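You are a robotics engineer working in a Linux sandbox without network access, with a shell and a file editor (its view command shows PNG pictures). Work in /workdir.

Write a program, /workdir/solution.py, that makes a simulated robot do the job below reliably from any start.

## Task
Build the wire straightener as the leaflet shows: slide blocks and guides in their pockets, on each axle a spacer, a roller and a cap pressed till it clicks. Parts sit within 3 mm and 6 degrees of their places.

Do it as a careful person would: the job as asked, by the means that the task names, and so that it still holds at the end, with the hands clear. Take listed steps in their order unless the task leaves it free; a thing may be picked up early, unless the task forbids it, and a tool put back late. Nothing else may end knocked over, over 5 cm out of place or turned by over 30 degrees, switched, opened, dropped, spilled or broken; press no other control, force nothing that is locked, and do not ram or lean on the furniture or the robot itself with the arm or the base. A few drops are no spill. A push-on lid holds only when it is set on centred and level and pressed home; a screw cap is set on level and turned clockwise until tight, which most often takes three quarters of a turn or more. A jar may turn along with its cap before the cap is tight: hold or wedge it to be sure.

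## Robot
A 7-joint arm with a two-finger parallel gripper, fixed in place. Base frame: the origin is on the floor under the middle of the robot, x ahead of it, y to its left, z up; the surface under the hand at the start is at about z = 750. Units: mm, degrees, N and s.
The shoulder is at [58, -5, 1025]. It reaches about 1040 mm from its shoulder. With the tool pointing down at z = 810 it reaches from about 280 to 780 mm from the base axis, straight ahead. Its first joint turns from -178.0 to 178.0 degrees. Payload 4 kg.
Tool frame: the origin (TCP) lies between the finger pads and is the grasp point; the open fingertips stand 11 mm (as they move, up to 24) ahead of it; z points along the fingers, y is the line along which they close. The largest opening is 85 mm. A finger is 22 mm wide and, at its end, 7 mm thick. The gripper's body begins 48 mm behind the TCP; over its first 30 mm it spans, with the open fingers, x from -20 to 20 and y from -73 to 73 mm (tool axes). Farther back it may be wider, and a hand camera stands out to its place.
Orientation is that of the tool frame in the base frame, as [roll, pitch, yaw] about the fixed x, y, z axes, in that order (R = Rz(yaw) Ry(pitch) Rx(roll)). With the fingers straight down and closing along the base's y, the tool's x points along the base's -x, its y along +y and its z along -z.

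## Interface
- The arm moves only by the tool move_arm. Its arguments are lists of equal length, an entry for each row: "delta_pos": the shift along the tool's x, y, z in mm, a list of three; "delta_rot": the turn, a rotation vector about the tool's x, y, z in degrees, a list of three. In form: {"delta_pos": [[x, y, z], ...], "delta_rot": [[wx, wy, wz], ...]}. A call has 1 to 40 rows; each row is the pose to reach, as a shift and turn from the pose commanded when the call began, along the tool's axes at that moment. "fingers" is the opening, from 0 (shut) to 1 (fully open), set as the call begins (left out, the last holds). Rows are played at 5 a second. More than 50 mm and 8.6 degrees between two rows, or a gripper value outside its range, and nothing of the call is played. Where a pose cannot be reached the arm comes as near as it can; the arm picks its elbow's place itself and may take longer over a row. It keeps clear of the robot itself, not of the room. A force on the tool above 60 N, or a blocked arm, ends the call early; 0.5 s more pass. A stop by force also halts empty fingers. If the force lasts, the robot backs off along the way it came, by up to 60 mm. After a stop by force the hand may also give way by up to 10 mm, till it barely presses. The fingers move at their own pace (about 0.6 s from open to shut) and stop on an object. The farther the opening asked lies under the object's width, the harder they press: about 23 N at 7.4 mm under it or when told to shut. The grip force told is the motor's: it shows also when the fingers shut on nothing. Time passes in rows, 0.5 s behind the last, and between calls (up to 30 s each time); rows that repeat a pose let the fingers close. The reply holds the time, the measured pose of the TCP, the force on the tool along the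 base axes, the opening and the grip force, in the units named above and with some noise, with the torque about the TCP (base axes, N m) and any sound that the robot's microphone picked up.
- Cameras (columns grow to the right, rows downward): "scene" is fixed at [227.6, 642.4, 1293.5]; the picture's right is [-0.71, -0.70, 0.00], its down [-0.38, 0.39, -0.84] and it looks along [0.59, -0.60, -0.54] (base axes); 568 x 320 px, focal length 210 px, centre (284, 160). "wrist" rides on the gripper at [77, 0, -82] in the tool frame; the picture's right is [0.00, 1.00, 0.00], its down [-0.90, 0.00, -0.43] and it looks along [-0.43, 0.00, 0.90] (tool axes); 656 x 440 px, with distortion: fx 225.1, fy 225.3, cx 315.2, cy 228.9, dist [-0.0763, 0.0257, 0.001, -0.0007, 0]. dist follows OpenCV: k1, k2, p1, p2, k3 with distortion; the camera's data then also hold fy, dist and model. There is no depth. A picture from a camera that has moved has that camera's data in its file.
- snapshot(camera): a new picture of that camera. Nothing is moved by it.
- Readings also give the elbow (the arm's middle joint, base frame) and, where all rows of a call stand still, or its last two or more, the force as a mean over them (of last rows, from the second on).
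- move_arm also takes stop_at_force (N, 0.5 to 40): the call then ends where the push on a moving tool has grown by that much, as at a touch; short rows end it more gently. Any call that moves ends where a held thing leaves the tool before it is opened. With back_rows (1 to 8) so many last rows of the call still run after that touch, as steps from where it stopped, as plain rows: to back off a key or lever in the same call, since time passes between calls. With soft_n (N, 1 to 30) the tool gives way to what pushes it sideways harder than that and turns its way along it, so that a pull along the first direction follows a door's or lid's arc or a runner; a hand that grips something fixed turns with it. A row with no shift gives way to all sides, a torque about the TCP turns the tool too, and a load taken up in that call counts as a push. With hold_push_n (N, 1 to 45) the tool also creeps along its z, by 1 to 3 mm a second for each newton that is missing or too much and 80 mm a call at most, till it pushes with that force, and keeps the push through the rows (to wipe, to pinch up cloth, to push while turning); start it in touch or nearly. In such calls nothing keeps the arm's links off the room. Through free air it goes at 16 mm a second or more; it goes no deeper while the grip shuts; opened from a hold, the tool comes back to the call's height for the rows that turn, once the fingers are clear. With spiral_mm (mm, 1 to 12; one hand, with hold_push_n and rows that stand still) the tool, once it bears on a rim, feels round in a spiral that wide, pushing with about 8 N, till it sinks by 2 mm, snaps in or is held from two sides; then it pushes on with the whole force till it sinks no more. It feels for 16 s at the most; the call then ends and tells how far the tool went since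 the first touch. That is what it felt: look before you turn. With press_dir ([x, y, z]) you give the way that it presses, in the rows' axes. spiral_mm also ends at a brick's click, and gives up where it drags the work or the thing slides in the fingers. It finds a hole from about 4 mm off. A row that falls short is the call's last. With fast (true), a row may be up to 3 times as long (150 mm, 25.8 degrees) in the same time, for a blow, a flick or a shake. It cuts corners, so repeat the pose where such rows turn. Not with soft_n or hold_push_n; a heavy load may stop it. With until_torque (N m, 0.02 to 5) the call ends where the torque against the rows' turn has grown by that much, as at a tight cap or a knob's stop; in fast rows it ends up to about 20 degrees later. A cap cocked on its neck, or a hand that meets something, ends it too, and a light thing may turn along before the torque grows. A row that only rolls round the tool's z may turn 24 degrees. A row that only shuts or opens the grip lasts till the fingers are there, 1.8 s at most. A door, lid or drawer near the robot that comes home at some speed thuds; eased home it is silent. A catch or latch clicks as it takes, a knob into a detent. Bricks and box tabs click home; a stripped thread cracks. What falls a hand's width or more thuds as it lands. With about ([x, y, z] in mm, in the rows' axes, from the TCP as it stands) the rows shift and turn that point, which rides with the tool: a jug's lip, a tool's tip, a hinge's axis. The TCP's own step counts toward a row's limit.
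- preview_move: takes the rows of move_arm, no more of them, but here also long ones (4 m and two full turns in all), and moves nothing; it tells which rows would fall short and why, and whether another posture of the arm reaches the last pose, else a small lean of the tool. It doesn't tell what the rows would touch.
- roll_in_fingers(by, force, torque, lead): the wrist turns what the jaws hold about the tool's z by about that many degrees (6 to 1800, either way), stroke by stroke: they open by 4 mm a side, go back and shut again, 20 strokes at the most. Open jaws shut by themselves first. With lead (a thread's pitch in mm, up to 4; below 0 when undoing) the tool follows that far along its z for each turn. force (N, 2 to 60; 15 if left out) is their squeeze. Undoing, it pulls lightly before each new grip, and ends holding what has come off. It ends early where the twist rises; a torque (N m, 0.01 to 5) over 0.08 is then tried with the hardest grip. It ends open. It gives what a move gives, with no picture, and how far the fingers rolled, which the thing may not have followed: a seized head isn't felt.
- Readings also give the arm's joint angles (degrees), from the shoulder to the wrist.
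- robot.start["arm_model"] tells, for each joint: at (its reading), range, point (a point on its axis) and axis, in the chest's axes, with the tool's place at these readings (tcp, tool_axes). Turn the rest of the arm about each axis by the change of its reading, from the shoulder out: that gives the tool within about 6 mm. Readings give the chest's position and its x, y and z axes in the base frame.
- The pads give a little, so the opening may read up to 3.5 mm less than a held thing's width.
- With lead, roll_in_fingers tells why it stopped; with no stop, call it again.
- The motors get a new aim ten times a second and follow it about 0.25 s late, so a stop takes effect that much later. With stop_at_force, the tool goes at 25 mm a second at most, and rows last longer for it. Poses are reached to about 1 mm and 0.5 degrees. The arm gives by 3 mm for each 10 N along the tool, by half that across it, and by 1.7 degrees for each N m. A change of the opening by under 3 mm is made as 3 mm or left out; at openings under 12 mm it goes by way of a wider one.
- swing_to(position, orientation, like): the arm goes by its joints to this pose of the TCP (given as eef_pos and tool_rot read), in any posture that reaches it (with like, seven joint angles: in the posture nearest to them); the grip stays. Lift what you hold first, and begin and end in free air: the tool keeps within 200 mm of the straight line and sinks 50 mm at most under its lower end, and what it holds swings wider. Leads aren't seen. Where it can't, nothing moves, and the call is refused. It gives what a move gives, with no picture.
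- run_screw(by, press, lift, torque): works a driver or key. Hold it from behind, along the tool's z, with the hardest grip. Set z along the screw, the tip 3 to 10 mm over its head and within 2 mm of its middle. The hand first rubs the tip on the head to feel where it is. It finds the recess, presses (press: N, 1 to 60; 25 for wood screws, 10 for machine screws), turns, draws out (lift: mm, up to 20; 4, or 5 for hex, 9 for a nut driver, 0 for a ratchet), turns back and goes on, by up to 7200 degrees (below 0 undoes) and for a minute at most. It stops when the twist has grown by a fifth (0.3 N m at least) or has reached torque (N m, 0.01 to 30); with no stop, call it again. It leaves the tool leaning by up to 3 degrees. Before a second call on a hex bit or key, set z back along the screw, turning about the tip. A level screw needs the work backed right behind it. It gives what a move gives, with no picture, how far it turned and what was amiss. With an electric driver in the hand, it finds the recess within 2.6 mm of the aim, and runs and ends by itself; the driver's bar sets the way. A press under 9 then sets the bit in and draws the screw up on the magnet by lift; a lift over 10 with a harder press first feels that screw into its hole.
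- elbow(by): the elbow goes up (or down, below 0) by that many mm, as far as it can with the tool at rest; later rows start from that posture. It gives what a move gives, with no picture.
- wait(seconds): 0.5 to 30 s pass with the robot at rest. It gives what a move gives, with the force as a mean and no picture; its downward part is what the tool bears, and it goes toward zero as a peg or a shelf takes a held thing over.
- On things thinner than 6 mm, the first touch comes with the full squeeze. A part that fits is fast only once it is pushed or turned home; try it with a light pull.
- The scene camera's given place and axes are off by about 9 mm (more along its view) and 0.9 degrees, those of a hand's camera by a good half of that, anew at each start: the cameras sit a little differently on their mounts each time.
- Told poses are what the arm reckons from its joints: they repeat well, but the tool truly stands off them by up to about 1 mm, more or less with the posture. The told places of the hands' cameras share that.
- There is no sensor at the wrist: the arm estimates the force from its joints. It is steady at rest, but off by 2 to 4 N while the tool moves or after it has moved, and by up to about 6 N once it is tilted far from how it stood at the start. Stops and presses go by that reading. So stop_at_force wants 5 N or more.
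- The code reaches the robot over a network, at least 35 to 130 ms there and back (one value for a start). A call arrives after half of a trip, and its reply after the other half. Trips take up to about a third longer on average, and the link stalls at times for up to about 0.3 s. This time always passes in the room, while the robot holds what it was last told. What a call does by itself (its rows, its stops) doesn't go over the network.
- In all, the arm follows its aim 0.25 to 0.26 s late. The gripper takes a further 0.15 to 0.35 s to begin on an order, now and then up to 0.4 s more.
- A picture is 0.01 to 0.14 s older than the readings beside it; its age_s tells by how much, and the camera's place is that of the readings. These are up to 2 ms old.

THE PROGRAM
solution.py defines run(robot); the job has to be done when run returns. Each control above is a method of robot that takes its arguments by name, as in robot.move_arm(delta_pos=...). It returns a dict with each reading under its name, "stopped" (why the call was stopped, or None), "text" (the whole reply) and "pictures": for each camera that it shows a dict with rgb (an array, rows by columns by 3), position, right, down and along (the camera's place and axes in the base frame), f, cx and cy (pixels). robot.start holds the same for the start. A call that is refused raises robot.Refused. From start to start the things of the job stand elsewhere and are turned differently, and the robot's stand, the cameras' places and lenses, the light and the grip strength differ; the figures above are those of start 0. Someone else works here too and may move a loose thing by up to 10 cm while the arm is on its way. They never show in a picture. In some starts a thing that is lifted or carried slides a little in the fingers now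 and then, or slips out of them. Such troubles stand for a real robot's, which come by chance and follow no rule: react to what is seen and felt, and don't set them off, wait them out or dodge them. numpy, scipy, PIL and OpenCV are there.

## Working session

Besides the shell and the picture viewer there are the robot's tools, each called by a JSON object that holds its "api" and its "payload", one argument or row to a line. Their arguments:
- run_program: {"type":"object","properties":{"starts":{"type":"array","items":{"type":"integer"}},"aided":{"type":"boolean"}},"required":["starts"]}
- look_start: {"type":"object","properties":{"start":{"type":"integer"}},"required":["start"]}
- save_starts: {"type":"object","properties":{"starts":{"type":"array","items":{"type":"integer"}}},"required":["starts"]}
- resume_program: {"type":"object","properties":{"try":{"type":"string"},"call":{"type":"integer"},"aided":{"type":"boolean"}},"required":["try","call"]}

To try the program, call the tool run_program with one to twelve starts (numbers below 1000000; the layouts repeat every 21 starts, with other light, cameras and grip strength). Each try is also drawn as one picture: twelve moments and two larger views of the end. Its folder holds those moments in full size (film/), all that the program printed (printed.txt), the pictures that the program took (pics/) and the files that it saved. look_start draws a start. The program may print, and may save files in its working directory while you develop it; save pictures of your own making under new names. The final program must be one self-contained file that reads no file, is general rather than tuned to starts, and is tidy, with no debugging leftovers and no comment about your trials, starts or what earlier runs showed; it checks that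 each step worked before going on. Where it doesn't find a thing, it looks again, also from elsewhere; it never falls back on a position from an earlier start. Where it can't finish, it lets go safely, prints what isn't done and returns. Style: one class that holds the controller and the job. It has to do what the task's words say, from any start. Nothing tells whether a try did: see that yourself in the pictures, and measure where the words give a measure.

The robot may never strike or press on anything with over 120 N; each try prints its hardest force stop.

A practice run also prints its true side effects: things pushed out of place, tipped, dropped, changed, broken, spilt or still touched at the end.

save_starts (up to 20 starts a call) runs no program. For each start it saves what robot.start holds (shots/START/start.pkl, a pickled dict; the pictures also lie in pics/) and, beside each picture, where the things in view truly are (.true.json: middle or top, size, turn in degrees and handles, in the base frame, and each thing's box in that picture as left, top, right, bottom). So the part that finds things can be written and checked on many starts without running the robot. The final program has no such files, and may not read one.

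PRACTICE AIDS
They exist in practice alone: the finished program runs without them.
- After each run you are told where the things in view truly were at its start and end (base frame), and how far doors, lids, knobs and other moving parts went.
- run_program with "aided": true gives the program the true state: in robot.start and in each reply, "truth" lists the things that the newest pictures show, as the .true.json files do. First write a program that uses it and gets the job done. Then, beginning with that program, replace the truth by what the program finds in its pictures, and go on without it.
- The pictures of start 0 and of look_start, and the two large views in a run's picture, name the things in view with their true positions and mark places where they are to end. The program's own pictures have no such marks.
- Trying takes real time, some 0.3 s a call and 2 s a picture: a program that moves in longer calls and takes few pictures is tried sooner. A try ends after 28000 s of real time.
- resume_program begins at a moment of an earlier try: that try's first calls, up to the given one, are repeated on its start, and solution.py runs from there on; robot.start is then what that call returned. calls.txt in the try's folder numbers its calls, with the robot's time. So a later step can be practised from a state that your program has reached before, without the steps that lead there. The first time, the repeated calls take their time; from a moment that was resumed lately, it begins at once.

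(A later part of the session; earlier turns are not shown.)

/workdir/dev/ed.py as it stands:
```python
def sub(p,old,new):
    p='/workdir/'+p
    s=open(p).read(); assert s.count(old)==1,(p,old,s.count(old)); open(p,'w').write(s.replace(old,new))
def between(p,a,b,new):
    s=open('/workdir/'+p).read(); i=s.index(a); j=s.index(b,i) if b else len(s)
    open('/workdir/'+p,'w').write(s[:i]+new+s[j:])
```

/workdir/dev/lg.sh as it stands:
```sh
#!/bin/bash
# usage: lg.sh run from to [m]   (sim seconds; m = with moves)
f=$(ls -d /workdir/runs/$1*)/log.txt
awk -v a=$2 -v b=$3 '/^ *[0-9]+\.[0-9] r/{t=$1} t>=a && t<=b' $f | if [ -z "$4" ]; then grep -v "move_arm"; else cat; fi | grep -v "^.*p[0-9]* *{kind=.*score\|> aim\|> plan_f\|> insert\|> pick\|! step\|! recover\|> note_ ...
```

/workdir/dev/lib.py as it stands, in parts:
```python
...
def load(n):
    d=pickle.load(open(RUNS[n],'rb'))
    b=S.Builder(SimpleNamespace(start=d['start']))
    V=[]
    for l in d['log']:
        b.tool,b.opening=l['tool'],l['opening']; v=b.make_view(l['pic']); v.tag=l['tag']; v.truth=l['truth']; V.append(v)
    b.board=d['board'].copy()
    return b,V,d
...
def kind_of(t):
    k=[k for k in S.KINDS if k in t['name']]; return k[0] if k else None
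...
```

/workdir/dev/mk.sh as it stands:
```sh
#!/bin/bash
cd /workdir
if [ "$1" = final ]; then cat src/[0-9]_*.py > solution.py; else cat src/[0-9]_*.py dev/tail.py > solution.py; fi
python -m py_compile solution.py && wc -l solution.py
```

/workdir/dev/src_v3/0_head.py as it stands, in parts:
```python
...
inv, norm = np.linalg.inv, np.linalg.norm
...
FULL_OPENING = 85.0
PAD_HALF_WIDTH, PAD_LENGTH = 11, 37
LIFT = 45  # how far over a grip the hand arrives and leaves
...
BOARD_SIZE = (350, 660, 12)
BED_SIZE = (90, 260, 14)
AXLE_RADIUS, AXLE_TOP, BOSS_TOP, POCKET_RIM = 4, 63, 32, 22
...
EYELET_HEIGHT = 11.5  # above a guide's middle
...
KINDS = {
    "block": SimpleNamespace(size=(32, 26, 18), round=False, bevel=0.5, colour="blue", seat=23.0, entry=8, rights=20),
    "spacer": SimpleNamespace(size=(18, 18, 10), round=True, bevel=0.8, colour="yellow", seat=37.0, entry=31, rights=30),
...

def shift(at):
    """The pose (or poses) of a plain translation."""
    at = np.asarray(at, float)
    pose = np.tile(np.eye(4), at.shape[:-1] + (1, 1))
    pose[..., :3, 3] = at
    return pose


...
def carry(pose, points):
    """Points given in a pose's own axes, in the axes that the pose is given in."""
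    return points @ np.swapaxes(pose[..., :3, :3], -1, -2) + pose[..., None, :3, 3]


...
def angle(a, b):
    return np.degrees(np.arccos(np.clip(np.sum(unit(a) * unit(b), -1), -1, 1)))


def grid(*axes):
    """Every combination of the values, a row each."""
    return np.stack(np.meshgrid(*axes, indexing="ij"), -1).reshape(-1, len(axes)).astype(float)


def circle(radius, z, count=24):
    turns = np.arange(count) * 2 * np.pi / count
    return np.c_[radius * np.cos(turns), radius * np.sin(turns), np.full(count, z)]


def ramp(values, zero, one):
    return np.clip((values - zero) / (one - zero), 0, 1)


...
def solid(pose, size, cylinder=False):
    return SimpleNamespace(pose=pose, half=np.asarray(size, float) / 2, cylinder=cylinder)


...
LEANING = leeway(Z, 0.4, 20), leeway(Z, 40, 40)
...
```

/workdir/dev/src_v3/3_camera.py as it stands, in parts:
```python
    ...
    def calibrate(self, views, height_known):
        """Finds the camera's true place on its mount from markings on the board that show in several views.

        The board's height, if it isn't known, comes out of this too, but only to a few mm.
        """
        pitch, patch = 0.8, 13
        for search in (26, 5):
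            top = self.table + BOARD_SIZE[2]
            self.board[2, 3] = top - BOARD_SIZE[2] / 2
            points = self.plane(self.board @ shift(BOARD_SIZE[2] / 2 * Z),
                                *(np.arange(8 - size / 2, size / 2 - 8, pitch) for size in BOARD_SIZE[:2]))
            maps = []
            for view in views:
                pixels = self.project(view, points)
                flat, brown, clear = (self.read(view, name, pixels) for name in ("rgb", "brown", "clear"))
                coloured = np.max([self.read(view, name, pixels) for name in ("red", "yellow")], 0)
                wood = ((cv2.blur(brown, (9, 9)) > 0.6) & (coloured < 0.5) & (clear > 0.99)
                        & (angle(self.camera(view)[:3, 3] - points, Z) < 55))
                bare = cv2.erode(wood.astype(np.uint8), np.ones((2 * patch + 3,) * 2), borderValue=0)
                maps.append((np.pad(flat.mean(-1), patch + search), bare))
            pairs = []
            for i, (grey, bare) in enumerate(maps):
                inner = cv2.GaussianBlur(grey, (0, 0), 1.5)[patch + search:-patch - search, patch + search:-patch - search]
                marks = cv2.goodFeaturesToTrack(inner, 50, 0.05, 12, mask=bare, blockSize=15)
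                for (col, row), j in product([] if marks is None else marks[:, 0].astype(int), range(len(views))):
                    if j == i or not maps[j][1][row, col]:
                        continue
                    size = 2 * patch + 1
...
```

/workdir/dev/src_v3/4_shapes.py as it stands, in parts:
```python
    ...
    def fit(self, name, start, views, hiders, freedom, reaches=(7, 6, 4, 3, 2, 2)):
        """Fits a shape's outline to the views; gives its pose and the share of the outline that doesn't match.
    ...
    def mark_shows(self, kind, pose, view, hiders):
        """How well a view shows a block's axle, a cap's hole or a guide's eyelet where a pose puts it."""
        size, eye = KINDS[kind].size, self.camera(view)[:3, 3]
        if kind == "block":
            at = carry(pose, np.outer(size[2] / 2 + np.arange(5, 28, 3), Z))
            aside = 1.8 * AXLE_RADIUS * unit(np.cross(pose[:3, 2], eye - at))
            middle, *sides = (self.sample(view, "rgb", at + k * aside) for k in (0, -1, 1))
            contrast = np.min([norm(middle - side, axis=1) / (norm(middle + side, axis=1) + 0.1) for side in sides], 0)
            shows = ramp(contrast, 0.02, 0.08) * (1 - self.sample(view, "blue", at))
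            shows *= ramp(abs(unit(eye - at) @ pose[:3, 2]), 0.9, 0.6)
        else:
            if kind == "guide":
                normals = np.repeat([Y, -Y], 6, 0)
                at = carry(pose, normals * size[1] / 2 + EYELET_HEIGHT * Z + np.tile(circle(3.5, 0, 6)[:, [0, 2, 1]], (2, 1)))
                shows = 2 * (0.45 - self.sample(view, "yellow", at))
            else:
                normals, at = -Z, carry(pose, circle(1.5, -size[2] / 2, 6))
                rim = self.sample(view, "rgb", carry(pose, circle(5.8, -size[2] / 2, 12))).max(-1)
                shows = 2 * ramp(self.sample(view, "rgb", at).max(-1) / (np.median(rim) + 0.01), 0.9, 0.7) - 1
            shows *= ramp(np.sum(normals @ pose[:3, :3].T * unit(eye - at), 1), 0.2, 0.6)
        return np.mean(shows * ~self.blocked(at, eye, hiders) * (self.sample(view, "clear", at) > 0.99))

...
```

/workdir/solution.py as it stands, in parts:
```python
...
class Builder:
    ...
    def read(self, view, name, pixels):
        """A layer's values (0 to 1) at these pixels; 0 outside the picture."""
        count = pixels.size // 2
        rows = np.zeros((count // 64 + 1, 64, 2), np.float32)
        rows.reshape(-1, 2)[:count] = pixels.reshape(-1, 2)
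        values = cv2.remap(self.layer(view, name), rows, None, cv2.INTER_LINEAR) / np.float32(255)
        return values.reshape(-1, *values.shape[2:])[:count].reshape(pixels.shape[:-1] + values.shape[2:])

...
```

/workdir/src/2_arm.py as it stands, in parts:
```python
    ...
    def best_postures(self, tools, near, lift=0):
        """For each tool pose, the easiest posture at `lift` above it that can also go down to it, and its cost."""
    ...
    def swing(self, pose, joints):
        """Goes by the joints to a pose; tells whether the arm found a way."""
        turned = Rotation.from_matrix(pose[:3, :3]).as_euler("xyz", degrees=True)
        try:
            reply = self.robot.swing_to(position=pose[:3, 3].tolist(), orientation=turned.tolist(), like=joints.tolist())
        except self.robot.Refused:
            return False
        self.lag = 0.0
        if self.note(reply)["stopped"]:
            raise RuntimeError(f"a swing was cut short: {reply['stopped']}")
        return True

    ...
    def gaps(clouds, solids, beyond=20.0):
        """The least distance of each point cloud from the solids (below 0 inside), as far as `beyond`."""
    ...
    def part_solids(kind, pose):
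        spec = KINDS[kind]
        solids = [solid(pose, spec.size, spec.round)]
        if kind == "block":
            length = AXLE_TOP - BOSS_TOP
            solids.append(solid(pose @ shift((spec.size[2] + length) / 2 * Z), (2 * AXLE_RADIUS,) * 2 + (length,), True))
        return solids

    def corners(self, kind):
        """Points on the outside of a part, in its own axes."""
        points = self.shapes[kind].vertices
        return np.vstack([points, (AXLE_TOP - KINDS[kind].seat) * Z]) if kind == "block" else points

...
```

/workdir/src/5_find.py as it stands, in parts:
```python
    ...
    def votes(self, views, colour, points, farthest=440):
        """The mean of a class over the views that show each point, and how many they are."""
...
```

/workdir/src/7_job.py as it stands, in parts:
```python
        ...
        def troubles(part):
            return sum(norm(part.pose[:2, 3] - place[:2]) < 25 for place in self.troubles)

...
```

{"api": "run_program", "payload": {
  "starts": [124,112,151,161,166,154],
  "aided": true
}}

```text
start 124: the program ran to its end; ended at 926 s after 509 calls; force stops 0; side effects: none; picture: runs/022_start124/film.png
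truly, at the start (base frame, mm): blue slide block middle [638.0, 383.0, 786.0], turned -8.0 degrees; blue slide block middle [530.0, 177.0, 786.0], turned 76.0 degrees; yellow wire guide middle [503.0, 248.0, 784.0], turned -172.0 degrees; yellow wire guide middle [493.0, -89.0, 784.0], turned -133.0 degrees; brass spacer middle [547.0, -74.0, 767.0], turned 148.0 degrees; grooved steel roller middle [639.0, 229.0, 768.0], turned -100.0 degrees; brass spacer middle [676.0, -117.0, 767.0], turned 162.0 degrees; grooved steel roller middle [782.0, 315.0, 768.0], turned -81.0 degrees; brass spacer middle [530.0, 92.0, 767.0], turned 54.0 degrees; grooved steel roller middle [454.0, 224.0, 765.0], turned 15.0 degrees; brass spacer middle [688.0, -224.0, 755.0], turned 99.0 degrees; grooved steel roller middle [770.0, 522.0, 756.0], turned 131.0 degrees; brass spacer middle [648.0, -48.0, 767.0], turned 37.0 degrees; grooved steel roller middle [709.0, 313.0, 768.0], turned -170.0 degrees; red axle cap middle [772.0, -108.0, 768.0], turned -177.0 degrees; red axle cap middle [606.0, -190.0, 768.0], turned -6.0 degrees
truly, at the end (base frame, mm): blue slide block middle [721.0, 97.0, 800.0], turned -90.0 degrees; blue slide block middle [721.0, 163.0, 800.0], turned 90.0 degrees; yellow wire guide middle [735.0, 18.0, 798.0], turned 90.0 degrees; yellow wire guide middle [735.0, 243.0, 798.0], turned -90.0 degrees; grooved steel roller middle [750.0, 197.0, 810.0], turned -125.0 degrees; grooved steel roller middle [749.0, 64.0, 810.0], turned -105.0 degrees; grooved steel roller middle [721.0, 97.0, 810.0], turned -167.0 degrees; grooved steel roller middle [721.0, 164.0, 810.0], turned 77.0 degrees; grooved steel roller middle [750.0, 130.0, 810.0], turned 173.0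 degrees; red axle cap middle [721.0, 163.0, 823.0], turned -114.0 degrees; red axle cap middle [750.0, 130.0, 823.0], turned 46.0 degrees; red axle cap middle [750.0, 196.0, 823.0], turned -103.0 degrees; red axle cap middle [721.0, 97.0, 823.0], turned 168.0 degrees; red axle cap middle [750.0, 64.0, 823.0], turned 173.0 degrees; straightener bed middle [735.0, 130.0, 793.0], turned -90.0 degrees; straightener kit board middle [635.0, 130.0, 759.0], turned -90.0 degrees
setback: the block isn't where it was
the straightener is built
sim 926s calls 509 pics 106 real 1056s

start 112: the program ran to its end; ended at 979 s after 513 calls; force stops 0; side effects: none; picture: runs/022_start112/film.png
truly, at the start (base frame, mm): blue slide block middle [550.0, 347.0, 786.0], turned -71.0 degrees; blue slide block middle [538.0, 202.0, 786.0], turned -24.0 degrees; yellow wire guide middle [498.0, 80.0, 784.0], turned -174.0 degrees; yellow wire guide middle [691.0, -267.0, 772.0], turned -4.0 degrees; brass spacer middle [482.0, -130.0, 767.0], turned -140.0 degrees; grooved steel roller middle [645.0, 225.0, 768.0], turned 177.0 degrees; brass spacer middle [730.0, -260.0, 759.0], turned 176.0 degrees; grooved steel roller middle [653.0, 297.0, 768.0], turned 39.0 degrees; brass spacer middle [604.0, -292.0, 755.0], turned 156.0 degrees; grooved steel roller middle [468.0, 147.0, 768.0], turned -38.0 degrees; brass spacer middle [819.0, -26.0, 759.0], turned 79.0 degrees; grooved steel roller middle [571.0, 267.0, 768.0], turned 11.0 degrees; brass spacer middle [547.0, 24.0, 767.0], turned 132.0 degrees; grooved steel roller middle [570.0, 147.0, 768.0], turned 180.0 degrees; red axle cap middle [605.0, -70.0, 768.0], turned -56.0 degrees; red axle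 cap middle [462.0, -2.0, 768.0], turned 127.0 degrees
truly, at the end (base frame, mm): blue slide block middle [721.0, 47.0, 800.0], turned -90.0 degrees; blue slide block middle [721.0, 113.0, 800.0], turned -90.0 degrees; yellow wire guide middle [735.0, 192.0, 798.0], turned 90.0 degrees; yellow wire guide middle [736.0, -32.0, 798.0], turned 91.0 degrees; grooved steel roller middle [721.0, 114.0, 810.0], turned -104.0 degrees; grooved steel roller middle [721.0, 48.0, 810.0], turned 125.0 degrees; grooved steel roller middle [750.0, 146.0, 810.0], turned -84.0 degrees; grooved steel roller middle [750.0, 80.0, 810.0], turned -25.0 degrees; grooved steel roller middle [750.0, 14.0, 810.0], turned 108.0 degrees; red axle cap middle [750.0, 14.0, 823.0], turned -8.0 degrees; red axle cap middle [750.0, 146.0, 823.0], turned 95.0 degrees; red axle cap middle [750.0, 80.0, 823.0], turned 118.0 degrees; red axle cap middle [721.0, 113.0, 823.0], turned -152.0 degrees; red axle cap middle [721.0, 47.0, 823.0], turned -106.0 degrees; straightener bed middle [735.0, 80.0, 793.0], turned -90.0 degrees; straightener kit board middle [635.0, 80.0, 759.0], turned -90.0 degrees
setback: the block isn't where it was
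the straightener is built
sim 978s calls 513 pics 109 real 1150s

start 151: the program ran to its end; ended at 768 s after 449 calls; force stops 0; side effects: none; picture: runs/022_start151/film.png
truly, at the start (base frame, mm): blue slide block middle [535.0, 319.0, 786.0], turned 4.0 degrees; blue slide block middle [482.0, 299.0, 786.0], turned 44.0 degrees; yellow wire guide middle [561.0, -176.0, 784.0], turned 54.0 degrees; yellow wire guide middle [682.0, -249.0, 772.0], turned 115.0 degrees; brass spacer middle [542.0, -55.0, 767.0], turned 67.0 degrees; grooved steel roller middle [620.0, 217.0, 768.0], turned 34.0 degrees; grooved steel roller middle [653.0, 432.0, 768.0], turned 103.0 degrees; grooved steel roller middle [597.0, 433.0, 768.0], turned 168.0 degrees; grooved steel roller middle [662.0, 366.0, 768.0], turned -4.0 degrees; brass spacer middle [683.0, -194.0, 767.0], turned 151.0 degrees; grooved steel roller middle [527.0, 133.0, 768.0], turned 103.0 degrees; red axle cap middle [729.0, -128.0, 768.0], turned -132.0 degrees; red axle cap middle [607.0, -275.0, 756.0], turned 109.0 degrees; red axle cap middle [486.0, 34.0, 768.0], turned -31.0 degrees; red axle cap middle [666.0, 199.0, 768.0], turned 153.0 degrees
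truly, at the end (base frame, mm): blue slide block middle [721.0, 97.0, 800.0], turned -90.0 degrees; blue slide block middle [721.0, 163.0, 800.0], turned 90.0 degrees; yellow wire guide middle [736.0, 242.0, 798.0], turned 90.0 degrees; yellow wire guide middle [736.0, 18.0, 798.0], turned 90.0 degrees; grooved steel roller middle [750.0, 64.0, 810.0], turned 28.0 degrees; grooved steel roller middle [721.0, 98.0, 810.0], turned 154.0 degrees; grooved steel roller middle [721.0, 163.0, 810.0], turned -155.0 degrees; grooved steel roller middle [750.0, 130.0, 810.0], turned -36.0 degrees; grooved steel roller middle [750.0, 196.0, 810.0], turned 139.0 degrees; red axle cap middle [721.0, 97.0, 823.0], turned -94.0 degrees; red axle cap middle [721.0, 163.0, 823.0], turned 179.0 degrees; red axle cap middle [750.0, 196.0, 823.0], turned 21.0 degrees; red axle cap middle [750.0, 64.0, 823.0], turned 154.0 degrees; red axle cap middle [750.0, 130.0, 823.0], turned -154.0 degrees; straightener bed middle [735.0, 130.0, 793.0], turned -90.0 degrees; straightener kit board middle [635.0, 130.0, 759.0], turned -90.0 degrees
setback: the grip on the spacer is wrong
the straightener is built
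sim 768s calls 449 pics 93 real 931s

start 161: the program ran to its end; ended at 956 s after 525 calls; force stops 0; side effects: none; picture: runs/022_start161/film.png
truly, at the start (base frame, mm): blue slide block middle [543.0, 248.0, 786.0], turned 141.0 degrees; blue slide block middle [478.0, 319.0, 786.0], turned 10.0 degrees; yellow wire guide middle [536.0, 373.0, 784.0], turned 16.0 degrees; yellow wire guide middle [463.0, 230.0, 784.0], turned 84.0 degrees; brass spacer middle [604.0, -155.0, 759.0], turned 0.0 degrees; grooved steel roller middle [602.0, 285.0, 768.0], turned -81.0 degrees; brass spacer middle [663.0, -63.0, 767.0], turned -59.0 degrees; grooved steel roller middle [455.0, 409.0, 765.0], turned 67.0 degrees; brass spacer middle [705.0, -184.0, 755.0], turned 27.0 degrees; grooved steel roller middle [636.0, 335.0, 768.0], turned 100.0 degrees; brass spacer middle [505.0, -103.0, 767.0], turned 42.0 degrees; grooved steel roller middle [605.0, 460.0, 768.0], turned 168.0 degrees; brass spacer middle [654.0, 67.0, 767.0], turned -158.0 degrees; grooved steel roller middle [516.0, 488.0, 768.0], turned -38.0 degrees; red axle cap middle [471.0, 72.0, 768.0], turned 64.0 degrees; red axle cap middle [468.0, 21.0, 768.0], turned 94.0 degrees
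truly, at the end (base frame, mm): blue slide block middle [721.0, 147.0, 800.0], turned 90.0 degrees; blue slide block middle [722.0, 213.0, 800.0], turned -90.0 degrees; yellow wire guide middle [736.0, 68.0, 798.0], turned -90.0 degrees; yellow wire guide middle [736.0, 292.0, 798.0], turned 91.0 degrees; grooved steel roller middle [721.0, 147.0, 810.0], turned -3.0 degrees; grooved steel roller middle [722.0, 213.0, 810.0], turned -126.0 degrees; grooved steel roller middle [750.0, 180.0, 810.0], turned 76.0 degrees; grooved steel roller middle [751.0, 114.0, 810.0], turned 127.0 degrees; grooved steel roller middle [751.0, 246.0, 810.0], turned -84.0 degrees; red axle cap middle [750.0, 246.0, 823.0], turned 17.0 degrees; red axle cap middle [750.0, 114.0, 823.0], turned 156.0 degrees; red axle cap middle [722.0, 213.0, 823.0], turned -131.0 degrees; red axle cap middle [750.0, 180.0, 823.0], turned 13.0 degrees; red axle cap middle [721.0, 147.0, 823.0], turned -64.0 degrees; straightener bed middle [736.0, 180.0, 793.0], turned -90.0 degrees; straightener kit board middle [635.0, 180.0, 759.0], turned -90.0 degrees
setback: the grip on the spacer is wrong
setback: the spacer slipped in the fingers, or out of them
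setback: a swing was cut short: the held thing left the tool; the commanded pose is now the measured one
the straightener is built
sim 956s calls 525 pics 115 real 1116s

start 166: the program ran to its end; ended at 1293 s after 695 calls; force stops 0; side effects: none; picture: runs/022_start166/film.png
truly, at the start (base frame, mm): blue slide block middle [638.0, 383.0, 786.0], turned -8.0 degrees; blue slide block middle [530.0, 177.0, 786.0], turned 76.0 degrees; yellow wire guide middle [503.0, 248.0, 784.0], turned -172.0 degrees; yellow wire guide middle [493.0, -89.0, 784.0], turned -133.0 degrees; brass spacer middle [547.0, -74.0, 767.0], turned 148.0 degrees; grooved steel roller middle [639.0, 229.0, 768.0], turned -100.0 degrees; brass spacer middle [676.0, -117.0, 767.0], turned 162.0 degrees; grooved steel roller middle [782.0, 315.0, 768.0], turned -81.0 degrees; brass spacer middle [530.0, 92.0, 767.0], turned 54.0 degrees; grooved steel roller middle [454.0, 224.0, 765.0], turned 15.0 degrees; brass spacer middle [688.0, -224.0, 755.0], turned 99.0 degrees; grooved steel roller middle [770.0, 522.0, 756.0], turned 131.0 degrees; brass spacer middle [648.0, -48.0, 767.0], turned 37.0 degrees; grooved steel roller middle [709.0, 313.0, 768.0], turned -170.0 degrees; red axle cap middle [772.0, -108.0, 768.0], turned -177.0 degrees; red axle cap middle [606.0, -190.0, 768.0], turned -6.0 degrees
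truly, at the end (base frame, mm): blue slide block middle [722.0, 97.0, 800.0], turned -90.0 degrees; blue slide block middle [722.0, 163.0, 800.0], turned 90.0 degrees; yellow wire guide middle [736.0, 243.0, 798.0], turned 90.0 degrees; yellow wire guide middle [736.0, 18.0, 798.0], turned -90.0 degrees; grooved steel roller middle [751.0, 196.0, 810.0], turned -107.0 degrees; grooved steel roller middle [722.0, 163.0, 810.0], turned -28.0 degrees; grooved steel roller middle [722.0, 97.0, 810.0], turned -74.0 degrees; grooved steel roller middle [751.0, 64.0, 810.0], turned -37.0 degrees; grooved steel roller middle [751.0, 130.0, 810.0], turned 171.0 degrees; red axle cap middle [722.0, 163.0, 823.0], turned -114.0 degrees; red axle cap middle [750.0, 64.0, 823.0], turned 63.0 degrees; red axle cap middle [750.0, 196.0, 823.0], turned -157.0 degrees; red axle cap middle [722.0, 97.0, 823.0], turned -170.0 degrees; red axle cap middle [750.0, 130.0, 823.0], turned -159.0 degrees; straightener bed middle [736.0, 130.0, 793.0], turned -90.0 degrees; straightener kit board middle [635.0, 130.0, 759.0], turned -90.0 degrees
setback: the block won't go in
setback: a swing was cut short: the held thing left the tool; the commanded pose is now the measured one
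setback: the guide isn't where it was
the straightener is built
sim 1293s calls 695 pics 150 real 1493s

start 154: the program ran to its end; ended at 995 s after 540 calls; force stops 0; side effects: none; picture: runs/022_start154/film.png
truly, at the start (base frame, mm): blue slide block middle [550.0, 347.0, 786.0], turned -71.0 degrees; blue slide block middle [538.0, 202.0, 786.0], turned -24.0 degrees; yellow wire guide middle [498.0, 80.0, 784.0], turned -174.0 degrees; yellow wire guide middle [691.0, -267.0, 772.0], turned -4.0 degrees; brass spacer middle [482.0, -130.0, 767.0], turned -140.0 degrees; grooved steel roller middle [645.0, 225.0, 768.0], turned 177.0 degrees; brass spacer middle [730.0, -260.0, 759.0], turned 176.0 degrees; grooved steel roller middle [653.0, 297.0, 768.0], turned 39.0 degrees; brass spacer middle [604.0, -292.0, 755.0], turned 156.0 degrees; grooved steel roller middle [468.0, 147.0, 768.0], turned -38.0 degrees; brass spacer middle [819.0, -26.0, 759.0], turned 79.0 degrees; grooved steel roller middle [571.0, 267.0, 768.0], turned 11.0 degrees; brass spacer middle [547.0, 24.0, 767.0], turned 132.0 degrees; grooved steel roller middle [570.0, 147.0, 768.0], turned 180.0 degrees; red axle cap middle [605.0, -70.0, 768.0], turned -56.0 degrees; red axle cap middle [462.0, -2.0, 768.0], turned 127.0 degrees
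truly, at the end (base frame, mm): blue slide block middle [721.0, 113.0, 800.0], turned -90.0 degrees; blue slide block middle [721.0, 47.0, 800.0], turned -90.0 degrees; yellow wire guide middle [736.0, 192.0, 798.0], turned 90.0 degrees; yellow wire guide middle [736.0, -32.0, 798.0], turned 90.0 degrees; grooved steel roller middle [721.0, 114.0, 810.0], turned -120.0 degrees; grooved steel roller middle [722.0, 47.0, 810.0], turned 110.0 degrees; grooved steel roller middle [750.0, 147.0, 810.0], turned -89.0 degrees; grooved steel roller middle [750.0, 14.0, 810.0], turned -41.0 degrees; grooved steel roller middle [750.0, 80.0, 810.0], turned -157.0 degrees; red axle cap middle [750.0, 14.0, 823.0], turned -52.0 degrees; red axle cap middle [750.0, 146.0, 823.0], turned 176.0 degrees; red axle cap middle [750.0, 80.0, 823.0], turned 122.0 degrees; red axle cap middle [721.0, 113.0, 823.0], turned -151.0 degrees; red axle cap middle [721.0, 47.0, 823.0], turned -103.0 degrees; straightener bed middle [735.0, 80.0, 793.0], turned -90.0 degrees; straightener kit board middle [635.0, 80.0, 759.0], turned -90.0 degrees
setback: the block isn't where it was
setback: the spacer slipped in the fingers, or out of them
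the straightener is built
sim 995s calls 540 pics 117 real 1160s
```

```bash
cd /workdir/dev; export OMP_NUM_THREADS=1 OPENBLAS_NUM_THREADS=1; cat > t_end.py <<'E'
from lib import *
import os
for d in sorted(glob.glob(f'/workdir/runs/{sys.argv[1]}_*')):
    fs=sorted(glob.glob(d+'/view*.pkl'))
    tr=pickle.load(open(fs[-1],'rb'))[2]
    print(os.path.basename(d),[(t['name'].split()[-1][:2],round(t.get('tilt',-1))) for t in tr if kind_of(t)])
print(tr[0])
E
python t_end.py 022; grep -n "^.*! step" ../runs/022_start1{66,61,51}/log.txt | cut -c1-150; W=170 ./lg.sh 022_start166 95 260 m | grep -v "kind=.*misfit\|> exam" | head -90
```

```text
022_start112 [('bl', 0), ('bl', 0), ('gu', 0), ('gu', 0), ('sp', 0), ('ro', 0), ('ro', 0), ('sp', 0), ('ro', 0), ('ro', 0), ('ro', 0), ('ca', 0), ('ca', 0), ('ca', 0), ('ca', 0), ('ca', 0)]
022_start124 [('bl', 0), ('bl', 0), ('gu', 0), ('gu', 0), ('ro', 0), ('ro', 0), ('ro', 0), ('sp', 0), ('ro', 0), ('ro', 0), ('ca', 0), ('ca', 0), ('ca', 0), ('ca', 0), ('ca', 0)]
022_start151 [('bl', 0), ('bl', 0), ('gu', 0), ('gu', 0), ('ro', 0), ('sp', 0), ('ro', 0), ('ro', 0), ('ro', 0), ('ro', 0), ('ca', 0), ('ca', 0), ('ca', 0), ('ca', 0), ('ca', 0)]
022_start154 [('bl', 0), ('bl', 0), ('gu', 0), ('gu', 0), ('ro', 0), ('ro', 0), ('ro', 0), ('ro', 0), ('ro', 0), ('ca', 0), ('ca', 0), ('ca', 0), ('ca', 0), ('ca', 0)]
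022_start161 [('bl', 0), ('bl', 0), ('gu', 0), ('gu', 0), ('ro', 0), ('ro', 0), ('ro', 0), ('sp', 0), ('ro', 0), ('ro', 0), ('ca', 0), ('ca', 0), ('ca', 0), ('ca', 0), ('ca', 0)]
022_start166 [('bl', 0), ('bl', 0), ('gu', 0), ('gu', 0), ('sp', 0), ('ro', 0), ('sp', 0), ('ro', 0), ('sp', 0), ('ro', 0), ('sp', 0), ('ro', 0), ('sp', 0), ('ro', 0), ('ca', 0), ('ca', 0)]
{'name': 'blue slide block', 'centre': [722.0, 97.0, 800.0], 'size': [26.0, 32.0, 49.0], 'yaw': -90.0, 'tilt': 0, 'foot_top_z': [776.0, 825.0]}
../runs/022_start166/log.txt:137: 192.3 r310 #97 p23  ! step: the block won't go in
../runs/022_start166/log.txt:717: 996.6 r1198 #551 p107  ! step: a swing was cut short: the held thing left the tool; the commanded pose is now the me
../runs/022_start166/log.txt:736:1028.9 r1238 #567 p113  ! step: the guide isn't where it was
../runs/022_start161/log.txt:145: 207.4 r259 #105 p30  ! step: the grip on the spacer is wrong
../runs/022_start161/log.txt:203: 267.8 r322 #140 p37  ! step: the spacer slipped in the fingers, or out of them
../runs/022_start161/log.txt:393: 519.6 r595 #278 p65  ! step: a swing was cut short: the held thing left the tool; the commanded pose is now the meas
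../runs/022_start151/log.txt:184: 242.9 r308 #133 p33  ! step: the grip on the spacer is wrong
108.3 #49 p18 fit block n1 d[-1.8 -0.4 -0.2] r[ 0. 0. -0.4] m0.16
#50 [-4.2 1.2 24.6] {'sf': 10} -> [527.1 177.1 814.5] F[-0.9 -2. 1.2] w40.0 
#51 [-1.6 -0.6 20.1] {'sf': 8} -> [526.9 177.8 794.7] F[-1.1 -2.6 -0.1] w40.0 
#52 [0. 0. 0.] {'fingers': 0.0} -> [527. 177.9 795. ] F[-0.2 -2.5 0.2] w26.0 
#53 [ 4. 0. -45.3] {} -> [527.3 178.1 840.4] F[-0.7 -1.9 -3.1] w26.0 
#55 [-3.1 -0.1 29.8] {'sf': 10} -> [718.9 163.3 824.5] F[-0.3 0.1 -1.2] w26.0 
120.4 #56 p19 see_held True d[ 3.9 -0.7 -0. ]
120.4 #56 p19 fit bed n1 d[ 0.1 -0.9 -0.4] r[ 0. 0.1 -0. ] m0.05
#57 [-3.9 1.3 3.5] {'sf': 8} -> [715.2 162.6 821. ] F[-2.2 -2.4 -1.9] w26.0 
#58 [0.1 0.6 0.4] {'sf': 8} -> [715.6 161.8 820.6] F[-2.7 -1.8 -3. ] w26.0 
122.5 #58 p19 > feel_home 
#59 [-0.9 -0. 9.9] {'sf': 8} -> [716.7 162.4 812.7] F[ 3.5 -2. 0.5] w26.0 
#60 [-1.1 0. 11.1] {'sf': 14} -> [716.6 162.5 812.7] F[ 2.7 -0.9 0.6] w26.0 STOP
#61 [-1.4 -0. 14.1] {'sf': 20} -> [717. 162.5 812.5] F[-3.9 -2. 17.7] w26.0 
#62 [ 2.5 0. -24.9] {} -> [715.1 161.2 822.6] F[-1.8 -2.1 -1.6] w26.0 
133.6 #62 p19 < feel_home False
#63 [ 0.1 -1.7 -1.4] {'sf': 10} -> [715.1 163.4 824.5] F[-2.1 -1.3 -3. ] w26.0 
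134.8 #64 p20 see_held True d[-1.2 0.1 0. ]
134.8 #64 p20 fit bed n1 d[-0.2 -1. -0.4] r[-0. 0.1 -0.1] m0.04
#65 [0.8 1.3 3.9] {'sf': 8} -> [716. 162.4 820.5] F[-2.6 -1.9 -1.4] w26.0 
135.9 #65 p20 > feel_home 
#66 [-0.8 0. 9.8] {'sf': 8} -> [716.9 162.4 812.5] F[2.4 1.4 2.6] w26.0 
#67 [-1.1 0. 11.8] {'sf': 8} -> [717. 162.4 812.6] F[ 0.7 -0.7 2.5] w26.0 STOP
#68 [-1. 0. 10.9] {'sf': 14} -> [716.8 162.4 812.4] F[-0.5 -0.7 2.6] w26.0 STOP
#69 [-1.3 0. 13.7] {'sf': 20} -> [717.3 162.7 812.4] F[-1.5 -2.4 0.9] w26.0 STOP
#70 [ 1.2 0. -11.1] {} -> [717.6 163. 822.7] F[-0.5 1. -1.9] w26.0 
147.7 #70 p20 < feel_home False
#71 [-1.2 -0. -1.5] {'sf': 10} -> [716.3 162.8 824.2] F[-1.4 -1.3 -1.2] w26.0 
148.8 #72 p21 see_held True d[0.3 0.1 0. ]
148.8 #72 p21 fit bed n1 d[ 0. -1. -0.4] r[-0.1 0.1 -0. ] m0.06
#73 [0.9 0.6 3.6] {'sf': 8} -> [717.7 162.2 820.8] F[-1.4 -2.7 -0.4] w26.0 
149.9 #73 p21 > feel_home 
#74 [-0.8 0. 10.1] {'sf': 8} -> [718.1 162.5 812.7] F[-2.6 -1.8 4.3] w26.0 
#75 [-1. 0. 12.] {'sf': 8} -> [718. 162.5 812.8] F[-1.7 -0.7 0.7] w26.0 STOP
#76 [-0.9 0. 11.1] {'sf': 14} -> [717.9 162.7 812.7] F[-3.6 -2.8 0.1] w26.0 STOP
#77 [-1.3 0. 14. ] {'sf': 20} -> [717.9 163. 812.6] F[-3.5 -2.6 1.3] w26.0 STOP
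#78 [ 1. 0. -11.] {} -> [718. 162.3 822.8] F[-1.2 -1.4 0.2] w26.0 
161.5 #78 p21 < feel_home False
#79 [-1.9 -0.8 -1.4] {'sf': 10} -> [716.9 163. 824.2] F[-0.3 -1.2 -1.3] w26.0 
162.7 #80 p22 see_held True d[-0.8 -0.5 -0. ]
162.7 #80 p22 fit bed n1 d[-0.1 -0.9 -0.3] r[ 0. 0.1 -0.1] m0.05
#81 [-1.8 1.2 3.1] {'sf': 8} -> [714.5 161.8 821.2] F[-1.5 -2.3 -1.1] w26.0 
#82 [0.9 0.1 0.4] {'sf': 8} -> [716. 161.5 820.9] F[-1.2 -0.5 -1.5] w26.0 
164.8 #82 p22 > feel_home 
#83 [-0.8 0. 9.9] {'sf': 8} -> [717.1 162.4 812.7] F[ 1.4 -1.1 1.4] w26.0 
#84 [-1. 0. 11.8] {'sf': 8} -> [717.1 162.5 812.7] F[ 0.4 -0.7 0.7] w26.0 STOP
#85 [-0.9 -0. 10.8] {'sf': 14} -> [716.8 162.5 812.5] F[-0.4 -0.9 1.1] w26.0 STOP
#86 [-1.3 0. 13.6] {'sf': 20} -> [717.5 162.7 812.4] F[-1. -2.7 0.9] w26.0 STOP
#87 [ 1.2 0. -11.4] {} -> [717.6 162.9 823. ] F[-1.3 -1. -2.1] w26.0 
176.7 #87 p22 < feel_home False
#88 [-0.7 0.2 -1.2] {'sf': 10} -> [716.8 162.1 823.9] F[-1.7 -3.4 -2.4] w26.0 
177.8 #89 p23 see_held True d[0.4 0.3 0. ]
177.8 #89 p23 fit bed n1 d[ 0. -0.8 -0.2] r[-0.1 0.1 -0. ] m0.05
#90 [ 0.1 -1.3 3. ] {'sf': 8} -> [717.6 164.1 821.5] F[ 0.3 -0.8 -1.2] w26.0 
#91 [-0.4 0.7 0.5] {'sf': 8} -> [717.4 162.5 821.5] F[-1.1 -0.4 -1.4] w26.0 
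#92 [-0.2 -0.9 0.5] {'sf': 8} -> [717.6 164.5 820.4] F[-1.6 -1.4 -2. ] w26.0 
180.8 #92 p23 > feel_home 
#93 [-0.8 -0.1 9.4] {'sf': 8} -> [717.2 163.3 812.7] F[-1.6 -4. 1.4] w26.0 
#94 [-1. -0.1 11.7] {'sf': 8} -> [717.2 163.3 812.8] F[-0.2 -1.8 0.1] w26.0 STOP
#95 [-1. -0.1 10.8] {'sf': 14} -> [717. 163.3 812.7] F[-2.4 -2.6 -0.1] w26.0 STOP
#96 [-1.3 -0.1 13.7] {'sf': 20} -> [717.6 163.3 812.6] F[-1.6 -2.5 -0.2] w26.0 STOP
#97 [ 1.1 0. -11.2] {} -> [717.7 163.7 823. ] F[ 0.4 -1.3 -0.9] w26.0 
192.3 #97 p23 < feel_home False
192.3 #97 p23 ! insert: the block won't go in
192.3 #97 p23 > recover 
#98 [0. 0. 0.] {'fingers': 0.0} -> [717.6 163.6 823. ] F[ 0.5 -1.2 -0.9] w26.0 
#99 [ 7.6 0.3 -75.3] {} -> [718.3 163.9 898.9] F[-1.4 -1.6 -1.8] w26.0 
195.8 #99 p23 > put_aside 
195.8 #99 p23 > set_down 
#101 [-3.3 -0.1 33.1] {'sf': 10} -> [495.4 355.3 806.7] F[-1.7 -0.6 0.1] w26.0 
#102 [-0.9 -0. 14.9] {'sf': 6} -> [494.9 356.1 798.9] F[-3.1 -1.9 -0.9] w26.0 STOP
#103 [0. 0. 0.] {'fingers': 0.4235294117647059} -> [495.5 355.1 799. ] F[-2. -1.9 -1.6] w36.0 
#104 [ 3.8 0.2 -44.8] {} -> [495.7 355.4 843.4] F[-1.8 -1.9 -2.1] w36.0 
205.7 #104 p23 > inspect 
222.3 #112 p26 fit bed n3 d[ 0.7 -0.3 0.1] r[ 0.1 0. -0.1] m0.03
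222.3 #112 p26 fit bed n3 d[ 0.1 -0.1 0. ] r[0. 0. 0.] m0.03
222.3 #112 p26 fit block n3 d[0. 0. 0.] r[0. 0. 0.] m1.00
222.3 #112 p26 fit bed n3 d[ 0.1 -0.1 0. ] r[0. 0. 0.] m0.03
222.3 #112 p26 > step [{kind=block at=[-14. 33.] tries=1 misses=5}]
231.0 #117 p28 < plan_fitting {start=<[499.7 355.7 769.2] z[ 0 0 100] yaw-90> goal=<[722.5 163.3 783.3] z[ 0 0 100] yaw-90> tool=<[ 2.2 0. 25.5] z[ -9 0 -100] yaw90> widt
#118 [0. 0. 0.] {'fingers': 0.47058823529411764} -> [422.5 362.2 812.2] F[-1.9 -2.4 -3.3] w40.0 
241.9 #122 p29 fit block n1 d[-1.2 -0.2 -0.2] r[-0. 0. -0.1] m0.16
#123 [-3.7 0.6 24.9] {'sf': 10} -> [496.3 354.6 814.4] F[-1. 0.9 -2.5] w40.0 
#124 [-1.8 -0.2 19.7] {'sf': 8} -> [495.9 354.9 794.7] F[-4.3 -1.7 1.3] w40.0 
#125 [0. 0. 0.] {'fingers': 0.0} -> [495.9 355. 795. ] F[-3.8 -1.1 1. ] w26.0 
#126 [ 3.8 0.2 -44.8] {} -> [495.8 355.2 840.3] F[-1.2 -1.1 -2.4] w26.0 
#128 [-3.1 -0.3 29.8] {'sf': 10} -> [719.4 162.9 824.4] F[-1.7 -0.4 -0.3] w26.0 
253.2 #129 p30 see_held True d[ 0. 0.3 -0. ]
253.2 #129 p30 fit bed n1 d[-0.5 -0.5 -0.2] r[-0. 0.1 -0. ] m0.04
#130 [-0.9 1.6 3.3] {'sf': 8} -> [718.5 161. 821.5] F[-1.1 -2.8 -0.4] w26.0 
```

```bash
cd /workdir; awk 'length>120{print FILENAME":"FNR": "length": "$0}' src/*.py; dev/mk.sh final; python -m pyflakes solution.py 2>&1 | head; python - <<'E'
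import ast,re
s=open('/workdir/solution.py').read(); t=ast.parse(s)
names=[n.name for n in ast.walk(t) if isinstance(n,ast.FunctionDef)]+[x.id for n in t.body if isinstance(n,ast.Assign) for x in ast.walk(n.targets[0]) if isinstance(x,ast.Name)]
print([n for n in names if len(re.findall(r'\b'+n+r'\b',s))<2])
print([a for a in set(re.findall(r'self\.(\w+)',s)) if len(re.findall(r'self\.'+a+r'\b',s))<2 and 'def '+a not in s])
E
grep -n -B3 "# ------" solution.py | grep -c "^[0-9]*-$"; grep -n "self.force" solution.py
```

```text
src/0_head.py:50: 121:     "spacer": SimpleNamespace(size=(18, 18, 10), round=True, bevel=0.8, colour="yellow", seat=37.0, entry=31, rights=30),
src/2_arm.py:39: 121:         """Joint angles (pose, posture, joint) for tool poses, and each posture's strain: inf where it's out of range."""
src/2_arm.py:88: 121:         """The motion, if any, whose way between two (pose, joints) stations is clear and no tighter than at its ends."""
src/2_arm.py:146: 121:             reply = self.robot.swing_to(position=pose[:3, 3].tolist(), orientation=turned.tolist(), like=joints.tolist())
src/2_arm.py:213: 121:             solids.append(solid(pose @ shift((spec.size[2] + length) / 2 * Z), (2 * AXLE_RADIUS,) * 2 + (length,), True))
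src/3_camera.py:79: 121:             classes["mirror"] = np.dstack([classes["steel"], ramp(warm, -0.025, 0.005)])  # steel, or not the mat's green
src/3_camera.py:144: 123:                 inner = cv2.GaussianBlur(grey, (0, 0), 1.5)[patch + search:-patch - search, patch + search:-patch - search]
src/4_shapes.py:39: 122:             rows += [(side * out * half + place * along + (BED_SIZE[2] - 0.25) * Z, along, -side * out, 0 * Z, side * out)
src/4_shapes.py:120: 126:                 at = carry(pose, normals * size[1] / 2 + EYELET_HEIGHT * Z + np.tile(circle(3.5, 0, 6)[:, [0, 2, 1]], (2, 1)))
src/5_find.py:15: 122:         """Where a rectangle best covers the image's 1s, with -1s before it and to its sides: the quality and the pose."""
src/5_find.py:47: 124:         """Marks off the shelf and the leaflet behind the board, and the carton beside it (without views: on both sides)."""
src/5_find.py:215: 122:                 part.pose, misfit = self.fit(part.kind, shift(-gap * Z) @ part.pose, views, hiders, LEANING, (4, 3, 2, 2))
src/5_find.py:235: 123:             return (abs(point - middle)[:2] < np.subtract(half, 8)).all() and self.votes(views, "dark", point[None])[1] > 1
src/5_find.py:249: 127:                 if part and part.misfit < (0.5 if raised else 0.68) and self.gaps(part.pose[None, None, :3, 3], bodies)[0] > 3:
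src/6_plan.py:24: 122:             face = grid([0] if on_line else np.arange(0.5 - long / 2, long / 2), [0], np.arange(0.5 - high / 2, high / 2))
src/6_plan.py:130: 121:         return [(places @ shift(np.outer(-carry(turns, self.corners(kind))[..., 2].min(1), Z)) @ turns).reshape(-1, 4, 4)
src/6_plan.py:134: 123:         """A plan to put a part on a free spot: standing if it can be, else lying so that it can be stood up from there."""
src/7_job.py:88: 122:         costs = np.repeat(np.arange(len(rests)), [len(poses) for poses in rests]) + (angle(tools[:, :3, 2], -Z) / 35) ** 2
src/7_job.py:126: 121:         """Aims the held part at its slot by a picture of both, feels it down to its seat and sees that it sits there."""
src/7_job.py:207: 127:             return troubles(part) + part.misfit + 0.3 * (part.pose[2, 2] < 0.9) + norm(part.pose[:3, 3] - self.shoulder) / 2000
src/7_job.py:248: 121:         """Lifts the hand clear and sets down what it holds; gives the place where a part has slipped out, if one has."""
1484 solution.py
python3.13: No module named pyflakes
['run', '__init__', 'PAD_LENGTH']
['force']
9
163:        self.force = np.array(reply["wrist_force"], float)
```

```bash
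cd /workdir/dev; cat > e1.py <<'E'
from ed import *
H,A,C,SH,F,P,J=['src/'+f for f in ('0_head.py','2_arm.py','3_camera.py','4_shapes.py','5_find.py','6_plan.py','7_job.py')]
sub(H,'PAD_HALF_WIDTH, PAD_LENGTH = 11, 37','PAD_HALF_WIDTH = 11')
between(H,'    "block": SimpleNamespace(size','}\n\n\ndef shift','''    "block": SimpleNamespace(size=(32, 26, 18), round=False, bevel=0.5, colour="blue", seat=23, entry=8, rights=20),
    "spacer": SimpleNamespace(size=(18, 18, 10), round=True, bevel=0.8, colour="yellow", seat=37, entry=31, rights=30),
    "roller": SimpleNamespace(size=(32, 32, 12), round=True, bevel=0.5, colour="dark", seat=48, entry=21, rights=35),
    "cap": SimpleNamespace(size=(16, 16, 13), round=True, bevel=1.0, colour="red", seat=60.5, entry=9, rights=24),
    "guide": SimpleNamespace(size=(22, 16, 45), round=False, bevel=0.5, colour="yellow", seat=36.5, entry=8, rights=0),
''')
sub(A,'''        self.force = np.array(reply["wrist_force"], float)\n''','')
sub(A,"and each posture's strain: inf where it's out of range.","and each posture's strain (inf if out of range).")
sub(A,"The motion, if any, whose way between two (pose, joints) stations is clear and no tighter than at its ends.","The motion, if any, between two (pose, joints) stations whose way is clear, or no tighter than its ends.")
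sub(A,'''        turned = Rotation.from_matrix(pose[:3, :3]).as_euler("xyz", degrees=True)
''','''        turned = Rotation.from_matrix(pose[:3, :3]).as_euler("xyz", degrees=True).tolist()
''')
sub(A,'orientation=turned.tolist()','orientation=turned')
sub(A,'''            length = AXLE_TOP - BOSS_TOP
            solids.append(solid(pose @ shift((spec.size[2] + length) / 2 * Z), (2 * AXLE_RADIUS,) * 2 + (length,), True))''','''            across, length = 2 * AXLE_RADIUS, AXLE_TOP - BOSS_TOP
            solids.append(solid(pose @ shift((spec.size[2] + length) / 2 * Z), (across, across, length), True))''')
sub(C,'''            classes["mirror"] = np.dstack([classes["steel"], ramp(warm, -0.025, 0.005)])  # steel, or not the mat's green''','''            classes["mirror"] = np.dstack([classes["steel"], ramp(warm, -0.025, 0.005)])  # steel, or anything not green''')
sub(C,'''            top = self.table + BOARD_SIZE[2]
            self.board[2, 3] = top''','''            top, border = self.table + BOARD_SIZE[2], patch + search
            self.board[2, 3] = top''')
sub(C,'np.pad(flat.mean(-1), patch + search)','np.pad(flat.mean(-1), border)')
sub(C,'[patch + search:-patch - search, patch + search:-patch - search]','[border:-border, border:-border]')
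sub(SH,'''            rows += [(side * out * half + place * along + (BED_SIZE[2] - 0.25) * Z, along, -side * out, 0 * Z, side * out)
''','''            middle = side * out * half + (BED_SIZE[2] - 0.25) * Z
            rows += [(middle + place * along, along, -side * out, 0 * Z, side * out)
''')
sub(SH,'''                normals = np.repeat([Y, -Y], 6, 0)
                at = carry(pose, normals * size[1] / 2 + EYELET_HEIGHT * Z + np.tile(circle(3.5, 0, 6)[:, [0, 2, 1]], (2, 1)))''','''                normals, rings = np.repeat([Y, -Y], 6, 0), np.tile(circle(3.5, 0, 6)[:, [0, 2, 1]], (2, 1))
                at = carry(pose, normals * size[1] / 2 + EYELET_HEIGHT * Z + rings)''')
sub(F,"with -1s before it and to its sides: the quality and the pose.","with -1s before and beside it: the quality and the pose.")
sub(F,"Marks off the shelf and the leaflet behind the board, and the carton beside it (without views: on both sides).","Marks off the shelf and the leaflet behind the board, and the carton beside it (if unseen, on both sides).")
sub(F,'''                part.pose, misfit = self.fit(part.kind, shift(-gap * Z) @ part.pose, views, hiders, LEANING, (4, 3, 2, 2))''','''                lowered = shift(-gap * Z) @ part.pose
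                part.pose, misfit = self.fit(part.kind, lowered, views, hiders, LEANING, (4, 3, 2, 2))''')
sub(F,'''            return (abs(point - middle)[:2] < np.subtract(half, 8)).all() and self.votes(views, "dark", point[None])[1] > 1''','''            within = (abs(point - middle)[:2] < np.subtract(half, 8)).all()
            return within and self.votes(views, "dark", point[None])[1] > 1''')
sub(F,'''                if part and part.misfit < (0.5 if raised else 0.68) and self.gaps(part.pose[None, None, :3, 3], bodies)[0] > 3:''','''                if (part and part.misfit < (0.5 if raised else 0.68)
                        and self.gaps(part.pose[None, None, :3, 3], bodies)[0] > 3):''')
sub(P,'''            face = grid([0] if on_line else np.arange(0.5 - long / 2, long / 2), [0], np.arange(0.5 - high / 2, high / 2))''','''            across = [0] if on_line else np.arange(0.5 - long / 2, long / 2)
            face = grid(across, [0], np.arange(0.5 - high / 2, high / 2))''')
sub(P,'''        return [(places @ shift(np.outer(-carry(turns, self.corners(kind))[..., 2].min(1), Z)) @ turns).reshape(-1, 4, 4)
                for turns in rests]''','''        heights = [-carry(turns, self.corners(kind))[..., 2].min(1) for turns in rests]
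        return [(places @ shift(np.outer(up, Z)) @ turns).reshape(-1, 4, 4) for up, turns in zip(heights, rests)]''')
sub(P,"A plan to put a part on a free spot: standing if it can be, else lying so that it can be stood up from there.","A plan to put a part on a free spot: standing if it can be, else lying ready to be stood up from there.")
sub(J,'''        costs = np.repeat(np.arange(len(rests)), [len(poses) for poses in rests]) + (angle(tools[:, :3, 2], -Z) / 35) ** 2
        costs += self.best_postures(tools, self.joints, LIFT)[1]''','''        ranks = np.repeat(np.arange(len(rests)), [len(poses) for poses in rests])
        costs = ranks + (angle(tools[:, :3, 2], -Z) / 35) ** 2 + self.best_postures(tools, self.joints, LIFT)[1]''')
sub(J,"feels it down to its seat and sees that it sits there.","feels it down to its seat and sees it sit there.")
sub(J,'''            return troubles(part) + part.misfit + 0.3 * (part.pose[2, 2] < 0.9) + norm(part.pose[:3, 3] - self.shoulder) / 2000''','''            reach = norm(part.pose[:3, 3] - self.shoulder)
            return troubles(part) + part.misfit + 0.3 * (part.pose[2, 2] < 0.9) + reach / 2000''')
sub(J,"gives the place where a part has slipped out, if one has.","gives the place where a part slipped out, if any.")
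E
python e1.py; cd ..; awk 'length>120{print FILENAME":"FNR": "length": "$0}' src/*.py; dev/mk.sh final; python - <<'E'
import re
s=open('/workdir/solution.py').read()
print([m.start() for m in re.finditer(r'\n\n\n    ',s)], [l for l in s.split('\n') if l!=l.rstrip()])
for m in re.finditer(r'(.*\n.*\n.*\n)    # -----.*',s): print(repr(m.group(0)[-150:]))
E
```

```text
1489 solution.py
[31915] []
' axles, axles, GUIDE_POCKETS))\n                      for at in places]\n\n    # ---------------------------------------------------------------- the arm'
'       return turn(Z, yaw) @ turn(Y, 180 - np.asarray(tilt))\n\n    # ---------------------------------------------------------------- room for the hand'
'    return self.bed @ shift([*slot.at, KINDS[slot.kind].seat])\n\n    # ---------------------------------------------------------------- the hand camera'
'm(2 * (2 * at - before - after), 1e-9), -0.5, 0.5)\n\n\n    # ---------------------------------------------------------------- fitting shapes to pictures'
'part.pose[:3, :3] @ {"guide": Y, "block": X}.get(part.kind, -Z)\n\n    # ---------------------------------------------------------------- finding things'
', way, 260, views))\n        self.scan(views, point, (150, 170))\n\n    # ---------------------------------------------------------------- planning grips'
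'                return plan\n        return None\n\n    # ---------------------------------------------------------------- handling parts'
'    if self.lacking():\n            self.scan(views, middle, (80, 160))\n\n    # ---------------------------------------------------------------- the job'
```

```bash
cd /workdir; python - <<'E'
p='/workdir/src/3_camera.py'; s=open(p).read(); open(p,'w').write(s.rstrip('\n')+'\n')
E
dev/mk.sh final; python -c "
import re; s=open('/workdir/solution.py').read(); print(len(re.findall(r'\n\n\n    ',s)))"; rm -rf dev/src_v3; cp -r src dev/src_v3; dev/mk.sh
```

```text
1488 solution.py
0
1603 solution.py
```

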